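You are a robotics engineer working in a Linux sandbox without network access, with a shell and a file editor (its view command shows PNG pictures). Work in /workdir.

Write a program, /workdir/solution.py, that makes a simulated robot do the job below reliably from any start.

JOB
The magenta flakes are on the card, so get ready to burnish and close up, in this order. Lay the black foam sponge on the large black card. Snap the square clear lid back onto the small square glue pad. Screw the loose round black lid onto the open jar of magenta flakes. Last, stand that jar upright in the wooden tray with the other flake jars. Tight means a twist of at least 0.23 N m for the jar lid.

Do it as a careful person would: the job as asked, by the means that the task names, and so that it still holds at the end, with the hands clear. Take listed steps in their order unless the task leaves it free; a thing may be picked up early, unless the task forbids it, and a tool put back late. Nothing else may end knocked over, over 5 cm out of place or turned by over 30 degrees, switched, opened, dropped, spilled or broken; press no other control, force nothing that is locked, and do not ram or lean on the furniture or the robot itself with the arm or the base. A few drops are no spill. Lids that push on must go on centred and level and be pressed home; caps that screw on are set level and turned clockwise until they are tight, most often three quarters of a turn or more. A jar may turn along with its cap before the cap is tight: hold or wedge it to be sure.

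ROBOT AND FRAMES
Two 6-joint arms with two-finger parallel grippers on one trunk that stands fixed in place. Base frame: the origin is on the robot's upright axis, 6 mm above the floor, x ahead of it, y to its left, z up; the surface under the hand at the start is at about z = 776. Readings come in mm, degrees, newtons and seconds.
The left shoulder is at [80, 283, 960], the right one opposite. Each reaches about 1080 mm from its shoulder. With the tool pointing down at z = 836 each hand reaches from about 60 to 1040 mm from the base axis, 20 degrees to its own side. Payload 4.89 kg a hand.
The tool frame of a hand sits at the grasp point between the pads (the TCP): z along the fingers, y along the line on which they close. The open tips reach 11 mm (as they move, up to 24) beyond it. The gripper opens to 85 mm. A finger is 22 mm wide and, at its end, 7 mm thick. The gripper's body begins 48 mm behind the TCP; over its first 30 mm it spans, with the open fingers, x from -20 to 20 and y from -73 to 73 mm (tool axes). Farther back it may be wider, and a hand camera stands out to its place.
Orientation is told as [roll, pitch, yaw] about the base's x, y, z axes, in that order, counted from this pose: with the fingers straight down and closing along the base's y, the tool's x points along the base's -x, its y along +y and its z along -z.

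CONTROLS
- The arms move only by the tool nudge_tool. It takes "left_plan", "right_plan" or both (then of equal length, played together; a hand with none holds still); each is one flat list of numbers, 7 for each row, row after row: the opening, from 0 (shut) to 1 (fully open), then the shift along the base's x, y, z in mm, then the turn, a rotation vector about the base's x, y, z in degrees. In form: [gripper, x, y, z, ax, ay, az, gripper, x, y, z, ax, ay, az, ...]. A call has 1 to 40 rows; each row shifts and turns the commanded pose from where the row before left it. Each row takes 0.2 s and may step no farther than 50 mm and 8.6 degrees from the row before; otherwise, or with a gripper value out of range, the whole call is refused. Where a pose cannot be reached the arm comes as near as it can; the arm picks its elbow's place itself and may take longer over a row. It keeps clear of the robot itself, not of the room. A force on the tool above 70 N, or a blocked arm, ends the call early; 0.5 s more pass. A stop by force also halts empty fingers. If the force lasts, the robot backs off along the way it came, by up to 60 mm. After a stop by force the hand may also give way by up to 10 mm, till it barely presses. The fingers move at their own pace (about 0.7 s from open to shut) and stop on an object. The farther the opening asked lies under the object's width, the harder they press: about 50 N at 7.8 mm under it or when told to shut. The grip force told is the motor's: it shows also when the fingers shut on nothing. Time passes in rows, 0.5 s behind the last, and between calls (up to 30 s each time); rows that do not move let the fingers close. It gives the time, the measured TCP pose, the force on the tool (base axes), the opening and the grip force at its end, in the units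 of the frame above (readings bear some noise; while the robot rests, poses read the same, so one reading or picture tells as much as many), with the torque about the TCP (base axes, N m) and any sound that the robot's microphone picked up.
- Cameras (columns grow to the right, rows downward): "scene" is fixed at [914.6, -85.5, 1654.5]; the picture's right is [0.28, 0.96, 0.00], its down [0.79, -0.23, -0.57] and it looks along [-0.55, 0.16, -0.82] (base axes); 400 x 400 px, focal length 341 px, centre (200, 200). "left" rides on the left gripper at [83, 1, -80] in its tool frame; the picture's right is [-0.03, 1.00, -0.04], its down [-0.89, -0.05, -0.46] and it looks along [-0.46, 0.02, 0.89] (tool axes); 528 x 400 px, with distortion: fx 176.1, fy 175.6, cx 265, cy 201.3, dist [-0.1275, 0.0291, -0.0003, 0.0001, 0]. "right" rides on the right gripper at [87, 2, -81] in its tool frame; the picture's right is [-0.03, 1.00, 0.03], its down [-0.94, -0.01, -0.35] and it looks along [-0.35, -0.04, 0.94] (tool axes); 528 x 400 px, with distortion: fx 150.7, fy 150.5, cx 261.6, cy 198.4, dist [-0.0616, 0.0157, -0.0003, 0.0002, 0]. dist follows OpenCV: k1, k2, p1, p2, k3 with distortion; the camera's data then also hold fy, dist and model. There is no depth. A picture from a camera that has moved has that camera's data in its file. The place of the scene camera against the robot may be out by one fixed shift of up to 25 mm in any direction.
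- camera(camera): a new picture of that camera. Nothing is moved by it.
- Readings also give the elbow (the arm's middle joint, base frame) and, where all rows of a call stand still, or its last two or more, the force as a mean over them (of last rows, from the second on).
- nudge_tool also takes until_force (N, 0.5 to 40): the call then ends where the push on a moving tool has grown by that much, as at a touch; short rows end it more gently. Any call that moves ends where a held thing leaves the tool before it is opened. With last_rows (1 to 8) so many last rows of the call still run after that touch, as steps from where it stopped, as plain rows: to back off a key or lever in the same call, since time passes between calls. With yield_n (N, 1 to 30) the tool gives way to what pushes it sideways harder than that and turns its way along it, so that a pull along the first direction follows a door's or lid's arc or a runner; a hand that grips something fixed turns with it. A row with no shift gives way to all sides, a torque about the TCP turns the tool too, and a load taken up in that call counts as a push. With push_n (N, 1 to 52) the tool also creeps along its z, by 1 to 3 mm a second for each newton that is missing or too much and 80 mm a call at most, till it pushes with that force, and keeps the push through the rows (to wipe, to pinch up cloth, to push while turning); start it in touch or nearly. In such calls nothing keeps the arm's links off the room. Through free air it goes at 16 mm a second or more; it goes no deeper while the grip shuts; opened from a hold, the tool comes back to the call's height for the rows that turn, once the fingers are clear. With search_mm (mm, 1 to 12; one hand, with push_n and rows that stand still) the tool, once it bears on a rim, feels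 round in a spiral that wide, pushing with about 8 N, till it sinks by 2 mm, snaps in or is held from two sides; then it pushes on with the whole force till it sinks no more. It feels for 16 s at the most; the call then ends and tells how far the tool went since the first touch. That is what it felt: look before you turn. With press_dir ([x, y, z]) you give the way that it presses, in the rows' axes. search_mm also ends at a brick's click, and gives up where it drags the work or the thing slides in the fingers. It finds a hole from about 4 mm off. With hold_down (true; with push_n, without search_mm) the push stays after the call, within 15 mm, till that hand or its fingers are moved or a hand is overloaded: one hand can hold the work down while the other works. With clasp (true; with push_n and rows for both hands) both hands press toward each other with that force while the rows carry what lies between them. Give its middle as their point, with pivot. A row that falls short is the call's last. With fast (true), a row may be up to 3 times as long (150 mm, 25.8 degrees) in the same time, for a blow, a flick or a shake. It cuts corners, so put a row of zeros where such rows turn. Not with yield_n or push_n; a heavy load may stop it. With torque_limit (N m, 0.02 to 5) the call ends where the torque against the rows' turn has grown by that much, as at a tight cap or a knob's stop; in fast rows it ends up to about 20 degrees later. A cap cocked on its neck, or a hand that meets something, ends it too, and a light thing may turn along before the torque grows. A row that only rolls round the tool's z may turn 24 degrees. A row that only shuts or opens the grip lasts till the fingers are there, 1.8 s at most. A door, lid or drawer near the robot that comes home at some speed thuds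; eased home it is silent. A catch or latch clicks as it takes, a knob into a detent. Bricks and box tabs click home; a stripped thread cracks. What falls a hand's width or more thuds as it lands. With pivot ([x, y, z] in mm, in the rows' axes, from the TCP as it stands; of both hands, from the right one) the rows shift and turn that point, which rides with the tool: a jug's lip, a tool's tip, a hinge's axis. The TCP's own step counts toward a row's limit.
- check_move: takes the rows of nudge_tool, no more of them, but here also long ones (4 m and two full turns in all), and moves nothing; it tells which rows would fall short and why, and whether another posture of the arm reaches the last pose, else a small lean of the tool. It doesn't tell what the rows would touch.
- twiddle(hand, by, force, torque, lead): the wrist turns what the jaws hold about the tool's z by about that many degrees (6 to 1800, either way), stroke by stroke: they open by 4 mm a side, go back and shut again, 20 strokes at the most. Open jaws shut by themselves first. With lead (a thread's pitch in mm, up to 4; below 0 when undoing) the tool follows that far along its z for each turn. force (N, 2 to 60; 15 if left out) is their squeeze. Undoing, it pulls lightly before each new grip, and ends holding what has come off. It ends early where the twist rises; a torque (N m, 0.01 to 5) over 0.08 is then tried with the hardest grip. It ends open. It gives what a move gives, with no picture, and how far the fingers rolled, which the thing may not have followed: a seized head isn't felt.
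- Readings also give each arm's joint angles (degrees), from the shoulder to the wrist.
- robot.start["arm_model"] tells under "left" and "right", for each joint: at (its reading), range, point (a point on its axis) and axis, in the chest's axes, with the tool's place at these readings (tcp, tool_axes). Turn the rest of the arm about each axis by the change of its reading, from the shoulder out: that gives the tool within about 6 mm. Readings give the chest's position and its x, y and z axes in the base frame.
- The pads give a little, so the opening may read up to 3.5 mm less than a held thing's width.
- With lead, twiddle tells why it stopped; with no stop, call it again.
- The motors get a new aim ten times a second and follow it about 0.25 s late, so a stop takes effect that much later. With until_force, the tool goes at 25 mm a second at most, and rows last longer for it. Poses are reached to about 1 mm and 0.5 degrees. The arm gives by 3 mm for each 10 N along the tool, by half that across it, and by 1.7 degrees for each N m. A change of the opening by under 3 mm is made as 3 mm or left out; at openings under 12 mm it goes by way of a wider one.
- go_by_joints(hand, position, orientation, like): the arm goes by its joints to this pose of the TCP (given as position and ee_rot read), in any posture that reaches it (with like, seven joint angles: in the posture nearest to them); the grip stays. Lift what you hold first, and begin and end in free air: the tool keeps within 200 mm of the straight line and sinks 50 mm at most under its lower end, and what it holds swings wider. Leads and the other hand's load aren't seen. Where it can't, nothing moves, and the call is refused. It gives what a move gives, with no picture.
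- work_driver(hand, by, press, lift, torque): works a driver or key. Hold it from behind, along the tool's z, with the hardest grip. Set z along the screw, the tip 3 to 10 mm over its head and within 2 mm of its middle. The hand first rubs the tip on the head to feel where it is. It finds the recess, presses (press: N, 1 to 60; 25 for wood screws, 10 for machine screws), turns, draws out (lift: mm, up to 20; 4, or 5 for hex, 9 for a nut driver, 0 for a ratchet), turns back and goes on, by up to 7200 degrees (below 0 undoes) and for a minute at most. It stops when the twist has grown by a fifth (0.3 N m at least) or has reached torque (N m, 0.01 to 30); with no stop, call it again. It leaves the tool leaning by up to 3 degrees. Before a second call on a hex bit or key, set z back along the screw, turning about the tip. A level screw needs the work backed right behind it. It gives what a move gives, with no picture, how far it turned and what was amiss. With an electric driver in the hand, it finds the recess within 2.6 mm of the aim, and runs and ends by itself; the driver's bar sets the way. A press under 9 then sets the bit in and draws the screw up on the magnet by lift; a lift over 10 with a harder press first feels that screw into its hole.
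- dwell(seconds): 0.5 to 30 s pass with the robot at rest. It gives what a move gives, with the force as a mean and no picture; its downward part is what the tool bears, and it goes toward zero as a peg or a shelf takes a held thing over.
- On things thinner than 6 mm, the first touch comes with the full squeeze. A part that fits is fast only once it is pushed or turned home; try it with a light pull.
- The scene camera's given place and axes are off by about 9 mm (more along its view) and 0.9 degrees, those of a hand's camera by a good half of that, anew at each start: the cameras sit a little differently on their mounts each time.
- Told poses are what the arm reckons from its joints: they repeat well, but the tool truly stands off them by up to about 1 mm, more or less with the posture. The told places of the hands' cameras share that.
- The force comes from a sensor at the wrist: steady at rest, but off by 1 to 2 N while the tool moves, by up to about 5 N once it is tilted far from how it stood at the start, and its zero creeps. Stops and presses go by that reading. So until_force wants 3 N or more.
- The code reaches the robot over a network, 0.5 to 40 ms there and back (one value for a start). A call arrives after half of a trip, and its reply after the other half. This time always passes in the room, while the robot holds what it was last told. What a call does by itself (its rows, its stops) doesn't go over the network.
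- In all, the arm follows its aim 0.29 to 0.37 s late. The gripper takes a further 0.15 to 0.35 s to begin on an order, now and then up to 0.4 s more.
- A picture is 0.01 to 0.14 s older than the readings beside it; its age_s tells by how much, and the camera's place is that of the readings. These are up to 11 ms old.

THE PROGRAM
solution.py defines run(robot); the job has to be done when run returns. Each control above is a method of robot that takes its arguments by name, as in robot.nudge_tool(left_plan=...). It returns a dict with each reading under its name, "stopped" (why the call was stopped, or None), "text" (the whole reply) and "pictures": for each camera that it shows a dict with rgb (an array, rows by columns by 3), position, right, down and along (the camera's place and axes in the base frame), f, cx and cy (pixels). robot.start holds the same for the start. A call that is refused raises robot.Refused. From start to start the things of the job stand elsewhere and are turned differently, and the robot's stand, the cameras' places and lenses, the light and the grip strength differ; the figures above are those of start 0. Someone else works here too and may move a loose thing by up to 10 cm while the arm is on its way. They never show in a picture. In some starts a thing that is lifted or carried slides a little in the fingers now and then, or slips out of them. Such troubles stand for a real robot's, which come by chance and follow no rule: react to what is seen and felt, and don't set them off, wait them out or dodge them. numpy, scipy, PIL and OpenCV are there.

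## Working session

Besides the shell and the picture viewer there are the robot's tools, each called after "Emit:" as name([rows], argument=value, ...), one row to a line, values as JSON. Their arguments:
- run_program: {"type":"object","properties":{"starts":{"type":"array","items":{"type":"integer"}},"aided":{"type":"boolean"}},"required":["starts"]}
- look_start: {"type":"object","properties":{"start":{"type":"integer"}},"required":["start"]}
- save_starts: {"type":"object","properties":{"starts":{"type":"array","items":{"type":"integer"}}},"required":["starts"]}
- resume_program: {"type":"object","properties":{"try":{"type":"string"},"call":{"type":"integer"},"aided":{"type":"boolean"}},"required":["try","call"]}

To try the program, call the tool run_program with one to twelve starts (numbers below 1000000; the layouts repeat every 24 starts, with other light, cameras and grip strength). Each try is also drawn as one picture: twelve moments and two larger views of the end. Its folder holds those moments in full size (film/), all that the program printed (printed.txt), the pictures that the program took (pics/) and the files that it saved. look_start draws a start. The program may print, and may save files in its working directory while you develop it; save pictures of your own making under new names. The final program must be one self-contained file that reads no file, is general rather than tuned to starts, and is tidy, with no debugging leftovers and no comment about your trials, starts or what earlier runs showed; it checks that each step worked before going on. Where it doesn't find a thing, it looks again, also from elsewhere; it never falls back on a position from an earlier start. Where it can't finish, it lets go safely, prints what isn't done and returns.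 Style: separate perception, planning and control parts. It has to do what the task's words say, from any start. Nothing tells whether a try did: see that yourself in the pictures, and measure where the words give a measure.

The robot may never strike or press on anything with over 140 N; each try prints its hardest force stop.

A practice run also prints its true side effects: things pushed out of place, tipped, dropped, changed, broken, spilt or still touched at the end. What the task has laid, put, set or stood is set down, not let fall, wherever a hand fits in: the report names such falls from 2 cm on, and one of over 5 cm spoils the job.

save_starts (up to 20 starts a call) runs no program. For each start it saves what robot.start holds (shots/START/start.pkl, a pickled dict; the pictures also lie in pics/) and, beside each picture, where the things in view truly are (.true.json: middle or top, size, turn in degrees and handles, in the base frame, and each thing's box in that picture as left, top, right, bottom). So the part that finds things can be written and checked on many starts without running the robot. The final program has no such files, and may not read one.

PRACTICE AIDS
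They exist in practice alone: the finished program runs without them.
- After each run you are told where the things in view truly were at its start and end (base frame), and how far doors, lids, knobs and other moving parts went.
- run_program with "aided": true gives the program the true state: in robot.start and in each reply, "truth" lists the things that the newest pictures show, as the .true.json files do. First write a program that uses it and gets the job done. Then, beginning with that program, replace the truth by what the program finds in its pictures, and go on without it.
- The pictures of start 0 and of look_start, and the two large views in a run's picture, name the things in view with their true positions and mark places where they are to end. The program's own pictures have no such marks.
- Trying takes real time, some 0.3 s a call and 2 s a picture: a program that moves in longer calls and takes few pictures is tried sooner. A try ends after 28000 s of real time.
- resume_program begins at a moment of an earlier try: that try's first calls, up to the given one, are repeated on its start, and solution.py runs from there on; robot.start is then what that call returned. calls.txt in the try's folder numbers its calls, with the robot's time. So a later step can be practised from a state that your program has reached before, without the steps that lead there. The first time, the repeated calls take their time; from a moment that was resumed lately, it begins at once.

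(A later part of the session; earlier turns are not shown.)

```bash
cd /workdir && wc -l src/*.py && cat src/50_job.py
```

```text
   94 src/00_head.py
  150 src/10_view.py
  322 src/20_find.py
  212 src/30_plan.py
  195 src/40_control.py
  509 src/50_job.py
 1482 total


# ======================================================================================
# The job
# ======================================================================================

TRIES = 6
CLEAR_HEIGHT = 75.0
LOOK_HEIGHTS = {SPONGE: 120.0, TRAY: 160.0}
SPONGE_FOOT = 4.0
TRAY_FLOOR = 4.0
TIGHT = 0.38


class Worker:
    """The two arms at the bench: moving about, looking, gripping and setting down."""

    def __init__(self, robot):
        self.link = Link(robot)
        self.left, self.right = self.arms = Arm(self.link, "left"), Arm(self.link, "right")
        self.bench = Bench()
        self.survey_views, self.surveys = [], 0

    def arm_for(self, kind):
        return self.right if kind in (GLUE_PAD, PAD_LID, SHUT_PAD) else self.left

    # ---- Moving about -----------------------------------------------------------------

    def route(self, start, goal):
        """Up, across and down."""
        far = distance(start.position, goal.position) > 250
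        level = max(goal.z, self.bench.table + (140 if far else CLEAR_HEIGHT))
        return [start.at(max(start.z, level)), goal.at(level), goal]

    def travel(self, arm, goal, within=2.0):
        for pose in self.route(arm.pose, goal):
            arm.move(pose, within=within if pose is goal else 2.0)

    def rise(self, arm):
        arm.move(arm.pose.at(max(arm.pose.z, self.bench.table + CLEAR_HEIGHT)), STEADY)

    def rest(self, arm):
        self.travel(arm, arm.reach.rest_pose())

    def make_way_for(self, arm):
        self.rest(self.right if arm is self.left else self.left)

    def touch(self, arm, pose, height):
        """Come down slowly from this height over the table. Returns the height of what the fingertips meet."""
        self.travel(arm, pose.at(self.bench.table + height).by_tips(arm.opening), within=0.5)
        if not arm.feel(-(height + 25) * UP):
            raise Trouble("the fingers met nothing")
        return arm.lowest - self.bench.table

    # ---- Looking ----------------------------------------------------------------------

    def views_from(self, arm, poses):
        self.rise(arm)
        arm.open_to(FULL_OPENING)
        views = []
        for pose in poses:
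            self.travel(arm, pose)
            views.append(arm.look())
        return views

    def survey(self):
        """Look over the whole bench from above, and find the card on it."""
        self.survey_views = []
        for arm in self.arms:
            self.make_way_for(arm)
            views = self.views_from(arm, arm.reach.survey_poses(self.surveys))
            arm.sample_view, arm.camera.white = views[0], white_level(views, self.bench.table)
            self.survey_views += views
        self.surveys += 1
        self.note_from_survey(CARD)

    def note_from_survey(self, kind):
        found = self.candidates(self.survey_views, kind, BENCH_CENTRE, BENCH_HALF)
        if found:
            self.bench.note(found[0])

    def candidates(self, views, kind, centre, half):
        """The places that are worth a closer look."""
        if kind.clear:
            found = faint_spots(views, centre, half, self.bench.table, count=8)
        else:
            found = search(views, kind, centre, half, self.bench.table, count=8)
        return [thing for thing in found if thing.score > 0.7 * kind.sure and self.bench.admits(thing)
                and self.arm_for(kind).reach.covers(thing.place)][:4]

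    def get_bearings(self):
        """Feel the table's height, calibrate the hands' cameras on the mat and map the bench."""
        bench = self.bench
        self.survey()
        if CARD not in bench.things:
            raise Trouble("the black card is not in sight")
        heights = [self.calibrate_camera(arm) for arm in reversed(self.arms)]
        bench.table = float(np.mean(heights)) - CARD.height
        for kind in (CARD, TRAY, JAR_LID, OPEN_JAR, GLUE_PAD, SPONGE, PAD_LID):
            self.note_from_survey(kind)
        bench.bare, bench.clutter = map_surface(self.survey_views, BENCH_CENTRE, BENCH_HALF, bench.table,
                                                bench.things.values())
        if len(bench.bare) == 0:
            raise Trouble("no bare table is in sight")

    def calibrate_camera(self, arm):
        """Touch the card, and look at that place from several sides. Returns the card's level."""
        place = arm.reach.calibration_place(self.bench.things[CARD])
        self.make_way_for(arm)
        arm.open_to(20)
        level = self.bench.table + self.touch(arm, Pose(at_height(place, 0), arm.reach.heading(place)), 45)
        arm.camera.mount = np.zeros(6)
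        views = self.views_from(arm, arm.reach.calibration_poses(place, level))
        if calibrate(arm.camera, views, place, level) < 0.35:
            raise Trouble(f"the {arm.name} camera's views of the mat do not agree")
        return level

    def views_down_on(self, arm, thing, turns, height):
        """Look down on a place at several yaws, all swung round as far as the arm needs. Empty if out of reach."""
        self.make_way_for(arm)
        table = self.bench.table
        for swing in (0, 30, -30, 60, -60):
            yaws = arm.reach.outward(thing.place) + swing * arm.reach.side + np.array(turns)
            poses = [arm.reach.within(look_down_pose(arm.sample_view, thing, table, yaw, table + height))
                     for yaw in (yaws if arm.pose.yaw < yaws.mean() else yaws[::-1])]
            if arm.can_follow(self.route(arm.pose, poses[0]) + poses[1:]):
                return self.views_from(arm, poses)
        return []

    def guesses(self, arm, kind):
        """Where a thing may be: where it last was, then near there, then anywhere on the bench."""
        last = self.bench.things.pop(kind, None)
        if last:
            yield last
            views = self.views_down_on(arm, last, (-120, 0, 120), 160)
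            yield from self.candidates(views, kind, last.place, 170)[:2] if views else []
        self.survey()
        yield from self.candidates(self.survey_views, kind, BENCH_CENTRE, BENCH_HALF)

    def locate(self, kind):
        """Measure a thing from straight above at two opposite yaws, so that the camera's errors cancel."""
        arm = self.arm_for(kind)
        for guess in self.guesses(arm, kind):
            for _ in range(3):
                views = self.views_down_on(arm, guess, (-90, 90), LOOK_HEIGHTS.get(kind, CLEAR_HEIGHT))
                found = views and search(views, kind, guess.place, max(35, kind.radius), self.bench.table, count=1)
                if not found or found[0].score < 0.6 * kind.sure:
                    break
                centred, guess = distance(found[0].place, guess.place) < 13, found[0]
                if centred:
                    thing = fit(views, guess, self.bench.table)
                    if thing.score < kind.sure or not thing.true_to_size:
                        break
                    self.bench.note(thing)
                    return thing, views
        raise Trouble(f"the {kind.name} is not to be found")

    # ---- Gripping, carrying and setting down ------------------------------------------

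    def grip_pose(self, thing):
        arm = self.arm_for(thing.kind)
        yaws = arm.reach.yaws(thing.place, thing.yaw, 15 if thing.kind.round else thing.kind.period)
        for yaw in roomiest_first(yaws, thing.place, thing.size[1] + 14,
                                  lambda fingers: self.bench.room(fingers, thing.kind)):
            pose = Pose(at_height(thing.place, self.bench.table + 20), yaw)
            if arm.can_follow(self.route(arm.pose, pose)):
                return pose
        raise Trouble(f"the {thing.kind.name} is out of reach")

    def pick(self, thing, pose, tip_height, squeeze_by=FULL_OPENING):
        """Feel for the surface beside a thing, then grip it with the fingertips so far above that."""
        arm, width = self.arm_for(thing.kind), thing.size[1]
        arm.open_to(width + 14)
        surface = self.touch(arm, pose, 40)
        if abs(surface - 1.5) > 5:
            raise Trouble(f"the fingers did not come down beside the {thing.kind.name}")
        arm.move(pose.at(self.bench.table + surface + tip_height).by_tips(width), within=0.5)
        arm.open_to(width - squeeze_by)
        if not -3.5 < arm.opening - width < (3.5 if thing.kind.round else 1.6):
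            raise Trouble(f"the fingers do not lie flat on the {thing.kind.name}")
        arm.take(thing.kind, self.bench.table + surface)

    def pick_askew(self, thing):
        """Grip a thing that leans on another one, by the two sides that still stand upright."""
        arm, width = self.arm_for(thing.kind), thing.kind.width
        self.rise(arm)
        arm.open_to(width + 24)
        surface = self.touch(arm, self.grip_pose(thing), 55)
        arm.move(arm.pose.shifted(max(12 - surface, 7) * UP), within=0.5)
        arm.open_to(width + 5)
        arm.open_to(width - 5)
        if not arm.pinches():
            raise Trouble(f"the fingers missed the {thing.kind.name}")
        arm.take(thing.kind, self.bench.table)

    def carry(self, arm, goal):
        """Carry what is held, low over the bench, to above the goal."""
        goal = goal.by_tips(arm.opening)
        bend, level = self.bench.way(arm.reach, arm.pose.position, goal.position, arm.load.kind)
        level += arm.load.drop
        arm.move(arm.pose.at(level), STEADY)
        arm.move(replace(arm.pose.toward(goal, 0.5), position=at_height(bend, level)), STEADY, within=4.0)
        arm.move(goal.at(level), STEADY, within=0.5)

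    def lower_load(self, arm):
        """Lower what is held until it touches. Returns how far its foot then is over the table."""
        if not arm.feel((self.bench.table - 8 - arm.lowest) * UP):
            raise Trouble(f"the {arm.load.kind.name} found nothing to stand on")
        return arm.foot - self.bench.table

    def release(self, arm, gap=10.0):
        """Note where the held thing now is, open the fingers and draw them straight up."""
        if arm.load:
            self.bench.note(Thing(arm.load.kind, arm.tips[:2], arm.pose.yaw))
        arm.let_go(gap)
        self.rise(arm)

    def put_aside(self, arm):
        """Set what is held down on the bare table."""
        place = self.bench.free_place(arm.tips, arm.load.kind)
        self.carry(arm, replace(arm.load.grip, position=at_height(place, 0)))
        self.lower_load(arm)
        self.release(arm)

    def turn_over(self, arm):
        """Set the held lid down on its other face."""
        lid = arm.load.kind
        place = self.bench.free_place(BETWEEN_ARMS, lid, room=100)
        yaw = arm.reach.heading(place)
        self.carry(arm, Pose(at_height(place, 0), yaw))
        self.lower_load(arm)
        for before, after in quarter_turns(place, yaw, lid, self.bench.table):
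            arm.regrip(before)
            arm.move(before.shifted(22 * UP), STEADY)
            arm.move(after.shifted(22 * UP), STEADY, within=0.8)
            arm.feel(-45 * UP)
        self.release(arm)

    def retrieve(self, arm):
        """See where a thing has fallen; if it may lean on another one, set it flat on the bare table."""
        bench, kind = self.bench, arm.load.kind
        lost = Thing(kind, arm.tips[:2], arm.pose.yaw)
        arm.let_go()
        fallen = spot_near(self.views_down_on(arm, lost, (-90, 90), 90), lost, bench.table)
        bench.note(fallen or lost)
        if fallen and kind in bench.things and kind is not SPONGE and bench.room(fallen.place, kind) < kind.radius:
            self.pick_askew(fallen)
            self.put_aside(arm)


class Job(Worker):
    """The left hand does the sponge and the jar; the right hand does the glue pad and steadies the jar."""

    def __init__(self, robot):
        super().__init__(robot)
        self.tried = set()
        self.jar_tight = False

    def run(self):
        steps = [("look over the bench", self.get_bearings),
                 ("lay the sponge on the card", self.lay_sponge),
                 ("snap the clear lid onto the glue pad", self.snap_pad_lid),
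                 ("screw the black lid onto the jar", self.screw_jar_lid),
                 ("stand the jar in the tray", self.stand_jar_in_tray)]
        while steps and self.attempt(*steps[0]):
            steps.pop(0)
        for arm in self.arms:
            with suppress(Trouble):
                self.rest(arm)
        print("Not done: " + "; ".join(title for title, _ in steps) if steps else "The job is done.")

    def attempt(self, title, step):
        for _ in range(TRIES):
            try:
                step()
                print(f"Done: {title}.")
                return True
            except Trouble as trouble:
                print(f"Trouble while trying to {title}: {trouble}.")
            with suppress(Trouble):
                self.withdraw_holder()
            for arm in self.arms:
                self.free_hand(arm)
        return False

    def free_hand(self, arm):
        """Set down what the hand holds, look after what it has lost, and lift it clear."""
        for _ in range(3):
            with suppress(Trouble):
                if arm.holds() and arm.load.kind is SPONGE:
                    self.put_sponge_on_card()
                elif arm.holds():
                    self.put_aside(arm)
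                elif arm.load:
                    self.retrieve(arm)
        with suppress(Trouble):
            if arm.holds():
                self.lower_load(arm)
        with suppress(Trouble):
            if arm.load or arm.pinches():
                self.release(arm)
            self.rise(arm)

    # ---- The sponge -------------------------------------------------------------------

    def lay_sponge(self):
        table = self.bench.table
        sponge, views = self.locate(SPONGE)
        if lies_on_card(views, sponge, table):
            return
        self.pick_sponge(sponge)
        self.put_sponge_on_card()
        views = self.views_down_on(self.left, self.bench.things[SPONGE], (-90, 90), LOOK_HEIGHTS[SPONGE])
        sponge = spot_near(views, self.bench.things[SPONGE], table)
        if not sponge or not lies_on_card(views, sponge, table):
            self.survey()
            raise Trouble("the sponge is not seen on the card")

    def pick_sponge(self, sponge):
        """Go down round the sponge as far as its pocket allows, and pinch it lightly."""
        arm = self.left
        yaw = arm.reach.yaws(sponge.place, sponge.yaw, SPONGE.period)[0]
        arm.open_to(34)
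        if self.touch(arm, arm.reach.leaned(Pose(at_height(sponge.place, 0), yaw)), 45) > SPONGE.height - 4:
            raise Trouble("the fingers did not come down beside the sponge")
        arm.move(arm.pose.shifted(1.5 * UP), within=0.5)
        arm.open_to(9)
        if arm.squeeze < 1.2:
            arm.open_to(5)
        if not 0.7 < arm.squeeze < 15:
            raise Trouble("the fingers missed the sponge")
        arm.take(SPONGE, min(self.bench.table + SPONGE_FOOT, arm.lowest - 1.5))

    def put_sponge_on_card(self):
        arm = self.left
        self.carry(arm, replace(arm.pose, position=at_height(self.bench.things[CARD].place, 0)))
        arm.feel((self.bench.table + CARD.height + 1 - arm.foot) * UP, force=3.0, pace=4.0)
        self.release(arm, gap=25)

    # ---- Both lids --------------------------------------------------------------------

    def cover(self, closure):
        """See to it that a lid sits level in its place; the fingertips end resting on it. Returns the whole."""
        arm = self.arm_for(closure.lid)
        expected, other = sorted((closure.base, closure.whole), key=lambda kind: kind not in self.bench.things)
        try:
            whole, _ = self.locate(expected)
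        except Trouble:
            whole, _ = self.locate(other)
        if whole.kind is closure.base:
            self.set_lid_on(closure, whole)
            whole, _ = self.locate(closure.whole)
        pose = self.grip_pose(whole)
        arm.open_to(closure.touch_opening)
        excess = self.touch(arm, pose, closure.top + 20) - closure.top
        if excess < -3:
            self.bench.rename(closure.whole, closure.base)
            raise Trouble(f"the {closure.lid.name} is not on the {closure.base.name}")
        if excess > 4.5:
            self.take_lid_off(closure)
            raise Trouble(f"the {closure.lid.name} sits askew")
        return whole

    def pick_lid(self, closure):
        lid, _ = self.locate(closure.lid)
        self.pick(lid, self.grip_pose(lid), closure.tip_height, closure.squeeze_by)

    def put_lid_to_rights(self, closure):
        """Slide a lid out from among other things, and turn it over if its top feels hollow."""
        arm, bench = self.arm_for(closure.lid), self.bench
        lid, _ = self.locate(closure.lid)
        arm.open_to(0)
        hollow = self.touch(arm, self.grip_pose(lid), 40) < closure.lid.height / 2
        if bench.room(lid.place, closure.lid) < closure.lid.width / 2 + 18:
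            place = bench.free_place(lid.place, closure.lid)
            arm.go(replace(arm.pose, position=at_height(place, arm.pose.z)), pace=4.0, push_n=6)
            bench.note(replace(lid, place=place))
        self.rise(arm)
        if hollow:
            self.pick_lid(closure)
            self.turn_over(arm)

    def set_lid_on(self, closure, base):
        arm = self.arm_for(closure.lid)
        if closure in self.tried:
            self.put_lid_to_rights(closure)
        self.tried.add(closure)
        self.pick_lid(closure)
        self.carry(arm, self.grip_pose(base))
        if closure.seat + 1.2 < self.lower_load(arm) < closure.base.height + 2:
            arm.feel_round()
        if not -6.2 < arm.foot - self.bench.table - closure.seat < 3:
            arm.take(closure.lid, self.bench.table)  # if it has tilted in the fingers, it may hang that low
            raise Trouble(f"the {closure.lid.name} did not settle on the {closure.base.name}")
        self.release(arm)

    def take_lid_off(self, closure):
        self.pick_askew(replace(self.bench.things[closure.whole], kind=closure.lid))
        self.bench.rename(closure.whole, closure.base)

    # ---- The glue pad -----------------------------------------------------------------

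    def snap_pad_lid(self):
        """Press on the lid's middle with shut fingers until it has been heard to snap."""
        arm = self.right
        self.cover(PAD_CLOSURE)
        for force in (38, 52, 60):
            arm.press(force)
            if "snap" in self.link.heard:
                break
        arm.ease_off()
        self.rise(arm)
        if "snap" not in self.link.heard:
            self.take_lid_off(PAD_CLOSURE)
            raise Trouble("the lid did not snap on")

    # ---- The jar ----------------------------------------------------------------------

    def screw_jar_lid(self):
        arm = self.left
        jar = self.cover(JAR_CLOSURE)
        self.rise(arm)
        if self.jar_tight:
            return
        wound_back = Pose(at_height(jar.place, 0), arm.reach.heading(jar.place) + 110)
        self.pick(jar, wound_back, JAR_CLOSURE.seat + 2)
        self.run_down(220)
        arm.regrip(wound_back.at(arm.pose.z))
        self.run_down(150)
        arm.take(SHUT_JAR, arm.load.grip.z - arm.load.drop)
        self.tighten()
        self.put_aside(arm)

    def run_down(self, angle):
        """Turn the lid clockwise; the push keeps the jar from turning along."""
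        arm = self.left
        arm.press(25)
        arm.go(arm.pose.rolled(-angle), turn_pace=20, push_n=25, torque_limit=0.25)
        arm.ease_off()

    def tighten(self):
        """Hold the jar with the other hand and turn the lid until the twist is well over what is asked."""
        arm, holder = self.left, self.right
        place = self.bench.free_place(BETWEEN_ARMS, SHUT_JAR)
        on_lid, on_jar = twist_poses(place, self.bench.table, arm.load.drop)
        self.carry(arm, Pose(at_height(place, 0), on_lid.yaw))
        upright = arm.pose
        holder.open_to(62)
        holder.move(on_jar.shifted(60 * UP - 130 * on_jar.axes[:, 2]))
        arm.move(on_lid, STEADY, within=0.8)
        holder.move(on_jar.shifted(-55 * on_jar.axes[:, 2]), within=0.8)
        if holder.feel(55 * on_jar.axes[:, 2], force=6.0, pace=5.0):
            raise Trouble("the other hand ran against the jar")
        slack = arm.twist
        holder.open_to(0)
        if not 0.8 < holder.opening / arm.load.width < 0.96:
            raise Trouble("the other hand did not get hold of the jar under its lid")
        print(f"The jar's lid is turned to {self.turn_tight(slack):.2f} N m.")
        self.jar_tight = True
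        self.withdraw_holder()
        arm.move(replace(upright, yaw=arm.pose.yaw), STEADY)

    def turn_tight(self, slack):
        """Turn in steps that are short once the lid resists. Returns the twist that was reached."""
        arm = self.left
        start, angle, step = arm.pose, 0.0, 1.0
        for _ in range(80):
            angle += step
            arm.go(start.rolled(-angle))
            twist = arm.twist - slack
            if twist > TIGHT:
                return twist
            step = 1.2 if twist > 0.09 else min(2 * step, 10)
            if angle > 90:
                arm.regrip(start)
                angle, step = 0.0, 1.0
        raise Trouble("the lid does not get tight")

    def withdraw_holder(self):
        holder = self.right
        if np.linalg.norm(holder.pose.lean) < 50:
            return
        holder.open_to(62)
        holder.move(holder.pose.shifted(-60 * holder.pose.axes[:, 2]), STEADY)
        holder.move(holder.pose.shifted(60 * UP - 70 * holder.pose.axes[:, 2]))
        holder.move(holder.reach.rest_pose())

    def stand_jar_in_tray(self):
        arm, table = self.left, self.bench.table
        tray, views = self.locate(TRAY)
        if TRAY in self.tried and holds_shut_jar(views, tray, table):
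            return
        self.tried.add(TRAY)
        goal, room = tray_pose(arm.reach, tray, tray_contents(views, tray, table), table)
        if room < SHUT_JAR.radius:
            raise Trouble("there is no room in the tray")
        jar, _ = self.locate(SHUT_JAR)
        self.pick(jar, replace(goal, position=at_height(jar.place, 0)), JAR_CLOSURE.seat + 1)
        self.carry(arm, goal)
        if self.lower_load(arm) > TRAY_FLOOR + 8:
            raise Trouble("the jar met something on its way into the tray")
        self.release(arm)
        tray, views = self.locate(TRAY)
        if not holds_shut_jar(views, tray, table):
            raise Trouble("the jar is not seen in the tray")


def run(robot):
    Job(robot).run()
```

```bash
cd /workdir && cat src/40_control.py
```

```text
# ======================================================================================
# Control
# ======================================================================================

MOST_ROWS = 40
MOST_PUSH = 52.0
GIVE = 0.32
QUICK, STEADY, GENTLE = 45.0, 20.0, 2.0


class Trouble(Exception):
    """A step went otherwise than planned; it may be tried again."""


class Link:
    """The robot, its latest readings and the sounds that it has heard."""

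    def __init__(self, robot):
        self.robot, self.reading, self.heard = robot, robot.start, ""

    def call(self, control, **arguments):
        try:
            return getattr(self.robot, control)(**arguments)
        except self.robot.Refused as refusal:
            raise Trouble(f"the robot refused ({refusal})") from refusal

    def nudge(self, **arguments):
        self.reading = self.call("nudge_tool", **arguments)
        self.heard += str(self.reading.get("heard", ""))
        return self.reading["stopped"]


@dataclass(frozen=True)
class Load:
    """What a hand holds, the pose it was taken in, how far its foot is under the TCP, and how the grip read."""
    kind: Kind
    grip: Pose
    drop: float
    width: float
    squeeze: float


def rows_along(poses, pace, turn_pace):
    """The rows of shifts and turns that lead evenly from each pose to the next."""
    path = [poses[0]]
    for start, goal in zip(poses, poses[1:]):
        turn = abs(goal.yaw - start.yaw) + np.linalg.norm(goal.lean - start.lean)
        count = int(max(np.linalg.norm(goal.position - start.position) / pace, turn / turn_pace)) + 1
        path += [start.toward(goal, (row + 1) / count) for row in range(count)]
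    return [[*(after.position - before.position),
             *Rotation.from_matrix(after.axes @ before.axes.T).as_rotvec(degrees=True)]
            for before, after in zip(path, path[1:])]


class Arm:
    """One arm with its hand and camera. All moves start from the measured pose."""

    def __init__(self, link, name):
        self.link, self.name = link, name
        model = link.reading["arm_model"][name]
        base = np.array(model["point"][0])
        self.reach = Reach((base + link.reading["chest position"])[:2], (model["tcp"] - base) @ model["axis"][1])
        self.camera = Camera()
        self.sample_view = None
        self.asked_opening = FULL_OPENING
        self.load = None

    def _read(self, key):
        return np.asarray(self.link.reading[f"{self.name}_{key}"], float)

    @property
    def pose(self):
        position = self._read("position")
        turn = Rotation.from_euler("xyz", self._read("ee_rot"), degrees=True).as_matrix()
        swing = np.cross(UP, turn[:, 2])
        sine = np.linalg.norm(swing) + 1e-12
        lean = swing / sine * np.degrees(np.arctan2(sine, turn[2, 2]))
        heading = self.reach.heading(position)
        return Pose(position, heading + wrap(bearing(turned(lean, -1) @ turn[:, 0]) - heading), lean)

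    @property
    def opening(self):
        return float(self._read("width"))

    @property
    def tips(self):
        """The point midway between the fingertips."""
        return self.pose.position + tip_reach(self.opening) * self.pose.axes[:, 2]

    @property
    def lowest(self):
        """The height of the fingers' lowest edge."""
        return float(self.tips[2] - np.abs(self.pose.axes[2, :2]) @ [FINGER_WIDTH, self.opening] / 2)

    @property
    def foot(self):
        """The height of the foot of what is held."""
        return self.pose.z - self.load.drop

    @property
    def squeeze(self):
        return float(self._read("grasp_force"))

    @property
    def push(self):
        return float(self._read("contact_force")[2])

    @property
    def twist(self):
        """The torque that resists a clockwise turn about the fingers' direction."""
        return float(-self._read("torque") @ self.pose.axes[:, 2])

    def pinches(self):
        return self.opening > 3 and self.squeeze > 0.7

    def holds(self):
        load = self.load
        return load is not None and self.opening > 0.3 * load.width and self.squeeze > 0.3 * load.squeeze

    def look(self):
        picture = self.link.call("camera", camera=self.name)["pictures"][self.name]
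        return View(picture, self.camera, self.pose, self.opening)

    def _plan(self, rows):
        grip = self.asked_opening / FULL_OPENING
        return {f"{self.name}_plan": [float(number) for row in rows for number in (grip, *row)]}

    def _play(self, rows, **options):
        """Play rows and let the hand settle. Returns why it stopped early, if it did."""
        rows = rows + [np.zeros(6)] * 2
        for first in range(0, len(rows), MOST_ROWS):
            stopped = self.link.nudge(**self._plan(rows[first:first + MOST_ROWS]), **options)
            if self.load and not self.holds():
                raise Trouble(f"the {self.load.kind.name} has slipped out of the fingers")
            if stopped:
                return stopped
        return None

    def can_follow(self, poses):
        rows = rows_along([self.pose, *poses], 150, 45)
        return "every row is in reach" in self.link.call("check_move", **self._plan(rows))["text"]

    def go(self, goal, pace=QUICK, turn_pace=8.0, **options):
        return self._play(rows_along([self.pose, goal], pace, turn_pace), **options)

    def move(self, goal, pace=QUICK, within=2.0):
        """Move through free air and make sure of arriving."""
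        for tries_left in (3, 2, 1, 0):
            miss = np.linalg.norm(goal.position - self.pose.position) + 40 * np.abs(goal.axes - self.pose.axes).max()
            if miss < (within if tries_left else 4):
                return
            if not tries_left or self.go(goal, pace):
                raise Trouble(f"the {self.name} hand did not get to its place")

    def feel(self, shift, force=4.0, pace=GENTLE):
        """Move slowly until something resists with this force. Returns whether something did."""
        return bool(self.go(self.pose.shifted(shift), pace, until_force=force))

    def press(self, force):
        """Push along the fingers; past what the robot regulates by itself, the arm's give sets the force."""
        self.go(self.pose, push_n=min(force, MOST_PUSH))
        if force > MOST_PUSH:
            self.go(self.pose.shifted((self.push - force) * GIVE * UP), GENTLE)

    def feel_round(self):
        """Rub a lid that bears on a rim round in a small spiral, so that it sinks over it."""
        self._play([], push_n=10, search_mm=5)
        self.ease_off()

    def ease_off(self):
        """Take the push away without lifting."""
        for _ in range(4):
            if self.push > 4:
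                self.go(self.pose.shifted((self.push - 1) * GIVE * UP), GENTLE)

    def open_to(self, opening):
        self.asked_opening = float(np.clip(opening, 0, FULL_OPENING))
        self._play([])

    def take(self, kind, foot):
        self.load = Load(kind, self.pose, self.pose.z - foot, self.opening, self.squeeze)

    def let_go(self, gap=10.0):
        self.load = None
        self.open_to(self.opening + gap)

    def regrip(self, pose):
        """Open round what is held, turn the wrist back to this pose and grip again."""
        load, asked = self.load, self.asked_opening
        self.let_go()
        self.move(pose, within=0.8)
        self.load = load
        self.open_to(asked)
```

```bash
cd /workdir && cat src/00_head.py src/20_find.py
```

```text
"""Close up a gilding job: sponge on the card, lid on the glue pad, lid on the jar, jar in the tray.

Lengths are in mm, angles in degrees, forces in N and twists in N m, all in the base frame.
The parts, in order: geometry, perception, planning, control and the job itself.
"""
from contextlib import suppress
from copy import copy
from dataclasses import dataclass, field, replace
from itertools import combinations

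import cv2
import numpy as np
from scipy import ndimage, optimize
from scipy.spatial import KDTree
from scipy.spatial.transform import Rotation

# ======================================================================================
# Geometry
# ======================================================================================

AHEAD = np.array([1.0, 0.0, 0.0])
UP = np.array([0.0, 0.0, 1.0])
FINGERS_DOWN = np.diag([-1.0, 1.0, -1.0])
FULL_OPENING = 85.0
FINGER_WIDTH = 22.0


def turned(axis, angle):
    return Rotation.from_rotvec(np.asarray(axis, float) * angle, degrees=True).as_matrix()


def direction(angle):
    return np.array([np.cos(np.radians(angle)), np.sin(np.radians(angle))])


def bearing(vector):
    return float(np.degrees(np.arctan2(vector[1], vector[0])))


def wrap(angle, period=360.0):
    return (angle + period / 2) % period - period / 2


def distance(a, b):
    return float(np.linalg.norm(np.asarray(a)[:2] - np.asarray(b)[:2]))


def at_height(place, z):
    return np.array([place[0], place[1], z], float)


def box_corners(xs, ys, zs):
    return np.array([[x, y, z] for x in xs for y in ys for z in zs], float)


def tip_reach(opening):
    """How far the fingertips stand out beyond the TCP: they swing on a parallel linkage."""
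    return float(np.sqrt(57.15 ** 2 - (opening / 2 - 4.9) ** 2) - 32.1)


@dataclass(frozen=True)
class Pose:
    """A tool pose: fingers down, turned by the yaw, then tipped by the lean (a rotation vector).

    The camera rides behind the yaw's direction, and the fingers close across it.
    """
    position: np.ndarray
    yaw: float
    lean: np.ndarray = field(default_factory=lambda: np.zeros(3))

    @property
    def axes(self):
        return turned(self.lean, 1) @ turned(UP, self.yaw) @ FINGERS_DOWN

    @property
    def z(self):
        return float(self.position[2])

    def at(self, z):
        return replace(self, position=at_height(self.position, z))

    def shifted(self, shift):
        return replace(self, position=self.position + shift)

    def rolled(self, angle):
        return replace(self, yaw=self.yaw + angle)

    def by_tips(self, opening):
        """The pose that has the fingertips where this one has the TCP."""
        return self.shifted(-tip_reach(opening) * self.axes[:, 2])

    def toward(self, other, share):
        return Pose(self.position + share * (other.position - self.position),
                    self.yaw + share * (other.yaw - self.yaw), self.lean + share * (other.lean - self.lean))


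# ======================================================================================
# Perception: colours, measured against the pale table
# ======================================================================================

def ramp(value, no, yes):
    return np.clip((value - no) / (yes - no), 0, 1)


def white_level(views, z):
    """The colour that the table has for one camera."""
    tops = [TopView(view, view.position, 250, z, step=5, slant=50) for view in views]
    colours = np.concatenate([top.redraw(view.rgb)[top.valid] for view, top in zip(views, tops)])
    level = colours.min(1)
    return np.median(colours[level > 0.8 * np.percentile(level, 93)], axis=0)


def brightness(colour):
    return np.log(colour.max(-1) + 0.06)


def greyness(colour):
    return np.log(colour.mean(-1) + 0.06)


def greenness(colour):
    return np.log(colour[..., 1] + 0.15)


def blueness(colour):
    return np.log(colour[..., 2] + 0.1)


def warmth(colour):
    return 2 * np.log((colour[..., 0] + 0.06) / (colour[..., 2] + 0.06))


def is_black(colour):
    return ramp(colour.max(-1), 0.3, 0.15)


def is_dark_grey(colour):
    return ramp(colour.max(-1), 0.62, 0.5) * ramp(np.ptp(colour, axis=-1), 0.2, 0.1)


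def is_foam(colour):
    return ramp(colour.max(-1), 0.4, 0.28) * ramp(colour.min(-1) / (colour.max(-1) + 0.02), 0.45, 0.7)


def is_pale(colour):
    return ramp(colour.min(-1), 0.35, 0.5) * ramp(colour.min(-1) / (colour.max(-1) + 1e-3), 0.65, 0.8)


def is_magenta(colour):
    return ramp((np.minimum(colour[..., 0], colour[..., 2]) + 0.05) / (colour[..., 1] + 0.05), 1.2, 1.8)


def is_wood(colour):
    red, green, blue = np.moveaxis(colour + 0.05, -1, 0)
    return ramp(red / blue, 1.12, 1.3) * ramp(green / blue, 0.9, 1.05) * is_lit(colour)


def is_lit(colour):
    return ramp(colour.max(-1), 0.1, 0.2)


# ======================================================================================
# Perception: finding things by their outlines
# ======================================================================================

@dataclass(frozen=True)
class Kind:
    """How a thing looks from above: a rounded rectangle, dark in its shades, with `face` true inside.

    With a rim only a band of that width is dark. The rim of a clear thing may be dark or bright,
    and a thing that overhangs the table is bright against the floor.
    """
    name: str
    length: float
    width: float
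    corner: float
    height: float
    outline_height: float
    shades: tuple
    face: object
    sure: float
    cover: float = 0.7
    rim: float = 0.0
    clear: bool = False
    may_overhang: bool = False

    @property
    def contrast(self):
        return 0.015 if self.clear else 0.25

    @property
    def period(self):
        return 180.0 if self.length > self.width else 90.0

    @property
    def round(self):
        return 2 * self.corner >= self.length

    @property
    def radius(self):
        return float(np.hypot(self.length / 2 - self.corner, self.width / 2 - self.corner) + self.corner)


CARD = Kind("black card", 286, 216, 1, 3, 3, (brightness,), is_dark_grey, sure=0.6)
TRAY = Kind("wooden tray", 161, 110, 2, 32, 15, (blueness,), is_wood, sure=0.42, cover=0.3, may_overhang=True)
SPONGE = Kind("sponge", 49, 17, 1, 28, 22, (brightness,), is_foam, sure=0.55)
GLUE_PAD = Kind("glue pad", 34, 34, 4, 15, 8, (brightness,), is_pale, sure=0.65, rim=3.0)
PAD_LID = Kind("clear lid", 34.5, 34.5, 4, 13, 10, (greyness, warmth), is_lit, sure=0.36, rim=1.0, clear=True)
JAR_LID = Kind("black lid", 42, 42, 21, 11, 6, (brightness,), is_black, sure=0.8)
OPEN_JAR = Kind("open jar", 36, 36, 18, 27, 22, (greenness,), is_magenta, sure=0.8)
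SHUT_PAD = replace(GLUE_PAD, name="covered glue pad", height=19)
SHUT_JAR = replace(JAR_LID, name="shut jar", height=32, outline_height=25)


@dataclass(frozen=True)
class Thing:
    kind: Kind
    place: np.ndarray
    yaw: float = 0.0
    scale: float = 1.0
    score: float = 0.0

    @property
    def size(self):
        return self.scale * np.array([self.kind.length, self.kind.width])

    @property
    def true_to_size(self):
        return abs(self.scale - 1) < 0.06 + 2.2 / self.kind.width

    def gap(self, places):
        """How far places lie outside the outline; below zero inside it."""
        corner = self.scale * self.kind.corner
        local = (np.asarray(places)[..., :2] - self.place) @ turned(UP, self.yaw)[:2, :2]
        over = np.abs(local) - (self.size / 2 - corner)
        return np.linalg.norm(np.maximum(over, 0), axis=-1) + np.minimum(over.max(-1), 0) - corner


def outline(kind):
    """Evenly spread points on a kind's outline about the origin, and their outward normals."""
    spacing = (kind.length + kind.width) / 60
    points, normals = [], []
    for side in range(4):
        out, forward = direction(90 * side), direction(90 * side + 90)
        across, along = np.roll([kind.length / 2 - kind.corner, kind.width / 2 - kind.corner], side)
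        for shift in np.linspace(-along, along, int(2 * along / spacing), endpoint=False):
            normals.append(out)
            points.append(out * across + forward * shift)
        for angle in np.linspace(0, 90, int(np.pi / 2 * kind.corner / spacing), endpoint=False):
            normals.append(direction(90 * side + angle))
            points.append(out * across + forward * along)
    return np.array(points) + kind.corner * np.array(normals), np.array(normals)


def blend(views, centre, half, z, step, feature, trim=0):
    """A feature of the colours on a level plane, each cell taken from the views most nearly above it."""
    total, weights = 0.0, 1e-12
    for view in views:
        top = TopView(view, centre, half, z, step, slant=55)
        aside = np.linalg.norm(top.points[..., :2] - view.position[:2], axis=-1) / (view.position[2] - z)
        weight = (morph(top.valid, cv2.MORPH_ERODE, trim) * np.exp(-6 * aside ** 2))[..., None]
        total = total + weight * np.atleast_3d(feature(top.colour))
        weights = weights + weight
    return np.asarray(total / weights, np.float32), top.points[..., :2]


def peaks(scores, places, apart, count):
    """The cells of the highest scores that lie so far apart."""
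    scores = scores.copy()
    for _ in range(count):
        cell = np.unravel_index(scores.argmax(), scores.shape)
        if scores[cell] <= 0:
            return
        yield cell
        scores[np.linalg.norm(places - places[cell], axis=-1) < apart] = 0


def _edge_match(kind, across, along, kernel):
    dark_inside = correlate(across, kernel)
    if kind.may_overhang:
        return 0.4 * dark_inside + 0.6 * correlate(across ** 2 - along ** 2, np.abs(kernel))
    return dark_inside


def _match(views, kind, shade, centre, half, table):
    """How well edge directions and face agree with a kind at each yaw and place."""
    sigma = max(1.2, 0.55 * kind.rim) if kind.rim else max(3.0, kind.width / 30)
    step = sigma / 1.2

    def edges_and_face(colour):
        slope = slopes_of(shade(colour), sigma, step)
        slope /= np.sqrt((slope ** 2).sum(-1, keepdims=True) + (0.2 * kind.contrast / sigma) ** 2)
        if kind.clear:
            too_stark = np.linalg.norm(slopes_of(greyness(colour), sigma, step), axis=-1) > 0.17
            slope[morph(too_stark, cv2.MORPH_DILATE, 3)] = 0
        return np.dstack([slope, kind.face(colour)])

    layers, places = blend(views, centre, half + kind.radius + 3 * sigma, table + kind.outline_height, step,
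                           edges_and_face, trim=2)
    reach = int((kind.radius + 3 * sigma) / step)
    cells = np.stack(np.mgrid[-reach:reach + 1, -reach:reach + 1], -1) * step
    turns = 1 if kind.round else int(np.radians(kind.period) * kind.radius / (1.5 * sigma))
    yaws, scores = np.arange(turns) * kind.period / turns, []
    for yaw in yaws:
        off = Thing(kind, np.zeros(2), yaw).gap(cells) + kind.rim / 2
        profile = np.exp(-0.5 * (off / sigma) ** 2) * (off if kind.rim else 1)
        turn = turned(UP, yaw)[:2, :2]
        normals, slopes = np.stack(np.gradient(off, step), -1) @ turn, layers[..., :2] @ turn
        ends, sides = (_edge_match(kind, slopes[..., i], slopes[..., 1 - i], profile * normals[..., i])
                       / np.sum(np.abs(profile) * normals[..., i] ** 2) for i in range(2))
        inside = off < -kind.rim / 2 - 0.12 * kind.width
        cover = correlate(layers[..., 2], inside / inside.sum())
        edge = np.sign(sides) * np.sqrt(np.maximum(ends * sides, 0))
        scores.append(edge * ramp(cover, 0.3 * kind.cover, kind.cover))
    return np.array(scores), yaws, places


def search(views, kind, centre, half, table, count):
    """The likeliest places of one kind of thing in a square about the centre, the best first."""
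    if kind.clear:
        matches = [_match([view], kind, shade, centre, half, table) for view in views for shade in kind.shades]
        scores = np.sqrt(np.mean([match[0] ** 2 for match in matches], axis=0))
        _, yaws, places = matches[0]
    else:
        scores, yaws, places = _match(views, kind, kind.shades[0], centre, half, table)
    best = scores.max(0) * (np.abs(places - np.asarray(centre)[:2]).max(-1) <= half)
    return [Thing(kind, places[cell], yaws[scores[:, cell[0], cell[1]].argmax()], score=float(best[cell]))
            for cell in peaks(best, places, 1.5 * kind.radius, count)]


def faint_spots(views, centre, half, table, count):
    """Places where the bare table shows faint fine detail, as a clear thing with print on it does."""
    step = 2.0

    def detail(colour):
        grey = greyness(colour)
        bare = morph((is_pale(blur(colour, 0.7)) > 0.7) & (grey - blur(grey, 4) > -0.2), cv2.MORPH_ERODE, 5)
        band = blur(grey, 0.8) - masked_blur(grey, bare, 2.5)
        band = np.clip(band - masked_blur(band, bare, 4), -0.025, 0.025)
        bare = morph(bare, cv2.MORPH_ERODE, 3)
        return np.dstack([band * bare, bare])

    layers, places = blend(views, centre, half, table + PAD_LID.height, step, detail, trim=6)
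    energy, bare = layers[..., 0] ** 2, layers[..., 1]
    around = masked_blur(energy, bare > 0.5, 70 / step) + 0.002 ** 2
    scores = np.sqrt(blur(energy, 11 / step) / around) * (blur(bare, 15 / step) > 0.6)
    return [Thing(PAD_LID, places[cell], score=float(scores[cell])) for cell in peaks(scores, places, 50, count)]


def fit(views, thing, table):
    """Lay a thing's outline exactly on its edges."""
    kind = thing.kind
    sigma = 0.9 if kind.width < 50 else 1.5
    step = sigma / 2
    tops = [TopView(view, thing.place, 1.1 * kind.radius + 15, table + kind.outline_height, step) for view in views]
    shades = [(shade(top.colour), top.valid) for top in tops for shade in kind.shades]
    points, normals = outline(kind)

    def edges(state, images, reach):
        turn = turned(UP, np.degrees(state[2] / kind.radius))[:2, :2]
        ring = state[:2] - tops[0].points[0, 0, :2] + state[3] / kind.radius * points @ turn.T
        taps = [(reach, 0.5), (-kind.rim / 2, -1), (-kind.rim - reach, 0.5)] if kind.rim else [(reach, 1), (-reach, -1)]
        return np.array([sum(gain * sample(image, (ring + offset * normals @ turn.T) / step)
                             for offset, gain in taps) for image in images]) / kind.contrast

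    def cost(state, images, reach):
        strengths = np.tanh(edges(state, images, reach) / 3)
        strengths = (np.abs(strengths) if kind.may_overhang else strengths).mean(1)
        return 2 * (state[3] / kind.radius - 1) ** 2 - np.sqrt(np.mean(strengths ** 2))

    state = np.array([*thing.place, np.radians(thing.yaw) * kind.radius, thing.scale * kind.radius])
    for reach in (2.2 * sigma, 1.3 * sigma):
        images = [masked_blur(shade, valid, 0.6 * reach / step) for shade, valid in shades]
        options = {"initial_simplex": state + 0.5 * reach * np.eye(5, 4), "xatol": 0.02, "fatol": 1e-4}
        state = optimize.minimize(cost, state, (images, reach), "Nelder-Mead", options=options).x
    return Thing(kind, state[:2], wrap(np.degrees(state[2] / kind.radius), kind.period),
                 state[3] / kind.radius, thing.score)


# ======================================================================================
# Perception: the state of the bench
# ======================================================================================

def map_surface(views, centre, half, table, things):
    """Places well inside the bare table, and places on the table or mat where some other thing stands."""
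    step = 3.0
    layers, places = blend(views, centre, half, table, step,
                           lambda colour: np.dstack([is_pale(colour), is_magenta(colour) > 0]))
    flat = layers.sum(-1) > 0.4
    for thing in things:
        flat |= thing.gap(places) < 10 + thing.kind.height
    clutter = morph(ndimage.binary_fill_holes(flat) & ~flat, cv2.MORPH_OPEN, 3)
    return places[ndimage.distance_transform_edt(layers[..., 0] > 0.6) * step > 45], places[clutter]


def spot_near(views, thing, table):
    """Roughly where a thing lies that has just left the fingers, even if it is tilted. None if it is not seen."""
    found = search(views, thing.kind, thing.place, 85, table, count=1) if views else []
    return found[0] if found and found[0].score > 0.65 * thing.kind.sure else None


def lies_on_card(views, thing, table):
    card, places = blend(views, thing.place, 70, table + CARD.height, 2.0, is_dark_grey)
    return card[np.abs(thing.gap(places) - 15) < 5].mean() > 0.7


def tray_contents(views, tray, table):
    """The places in the tray where something stands."""
    wood, places = blend(views, tray.place, TRAY.radius + 10, table + SHUT_JAR.height, 2.0, is_wood)
    return places[morph((blur(wood[..., 0], 1.5) < 0.5) & (tray.gap(places) < -3), cv2.MORPH_OPEN, 6)]


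def holds_shut_jar(views, tray, table):
    """Whether a plain black lid shows in the tray; the other jars' lids bear white labels."""
    return any(jar.score > 0.58 and tray.gap(jar.place) < 4 - SHUT_JAR.radius
               for jar in search(views, SHUT_JAR, tray.place, TRAY.radius, table, count=4))
```

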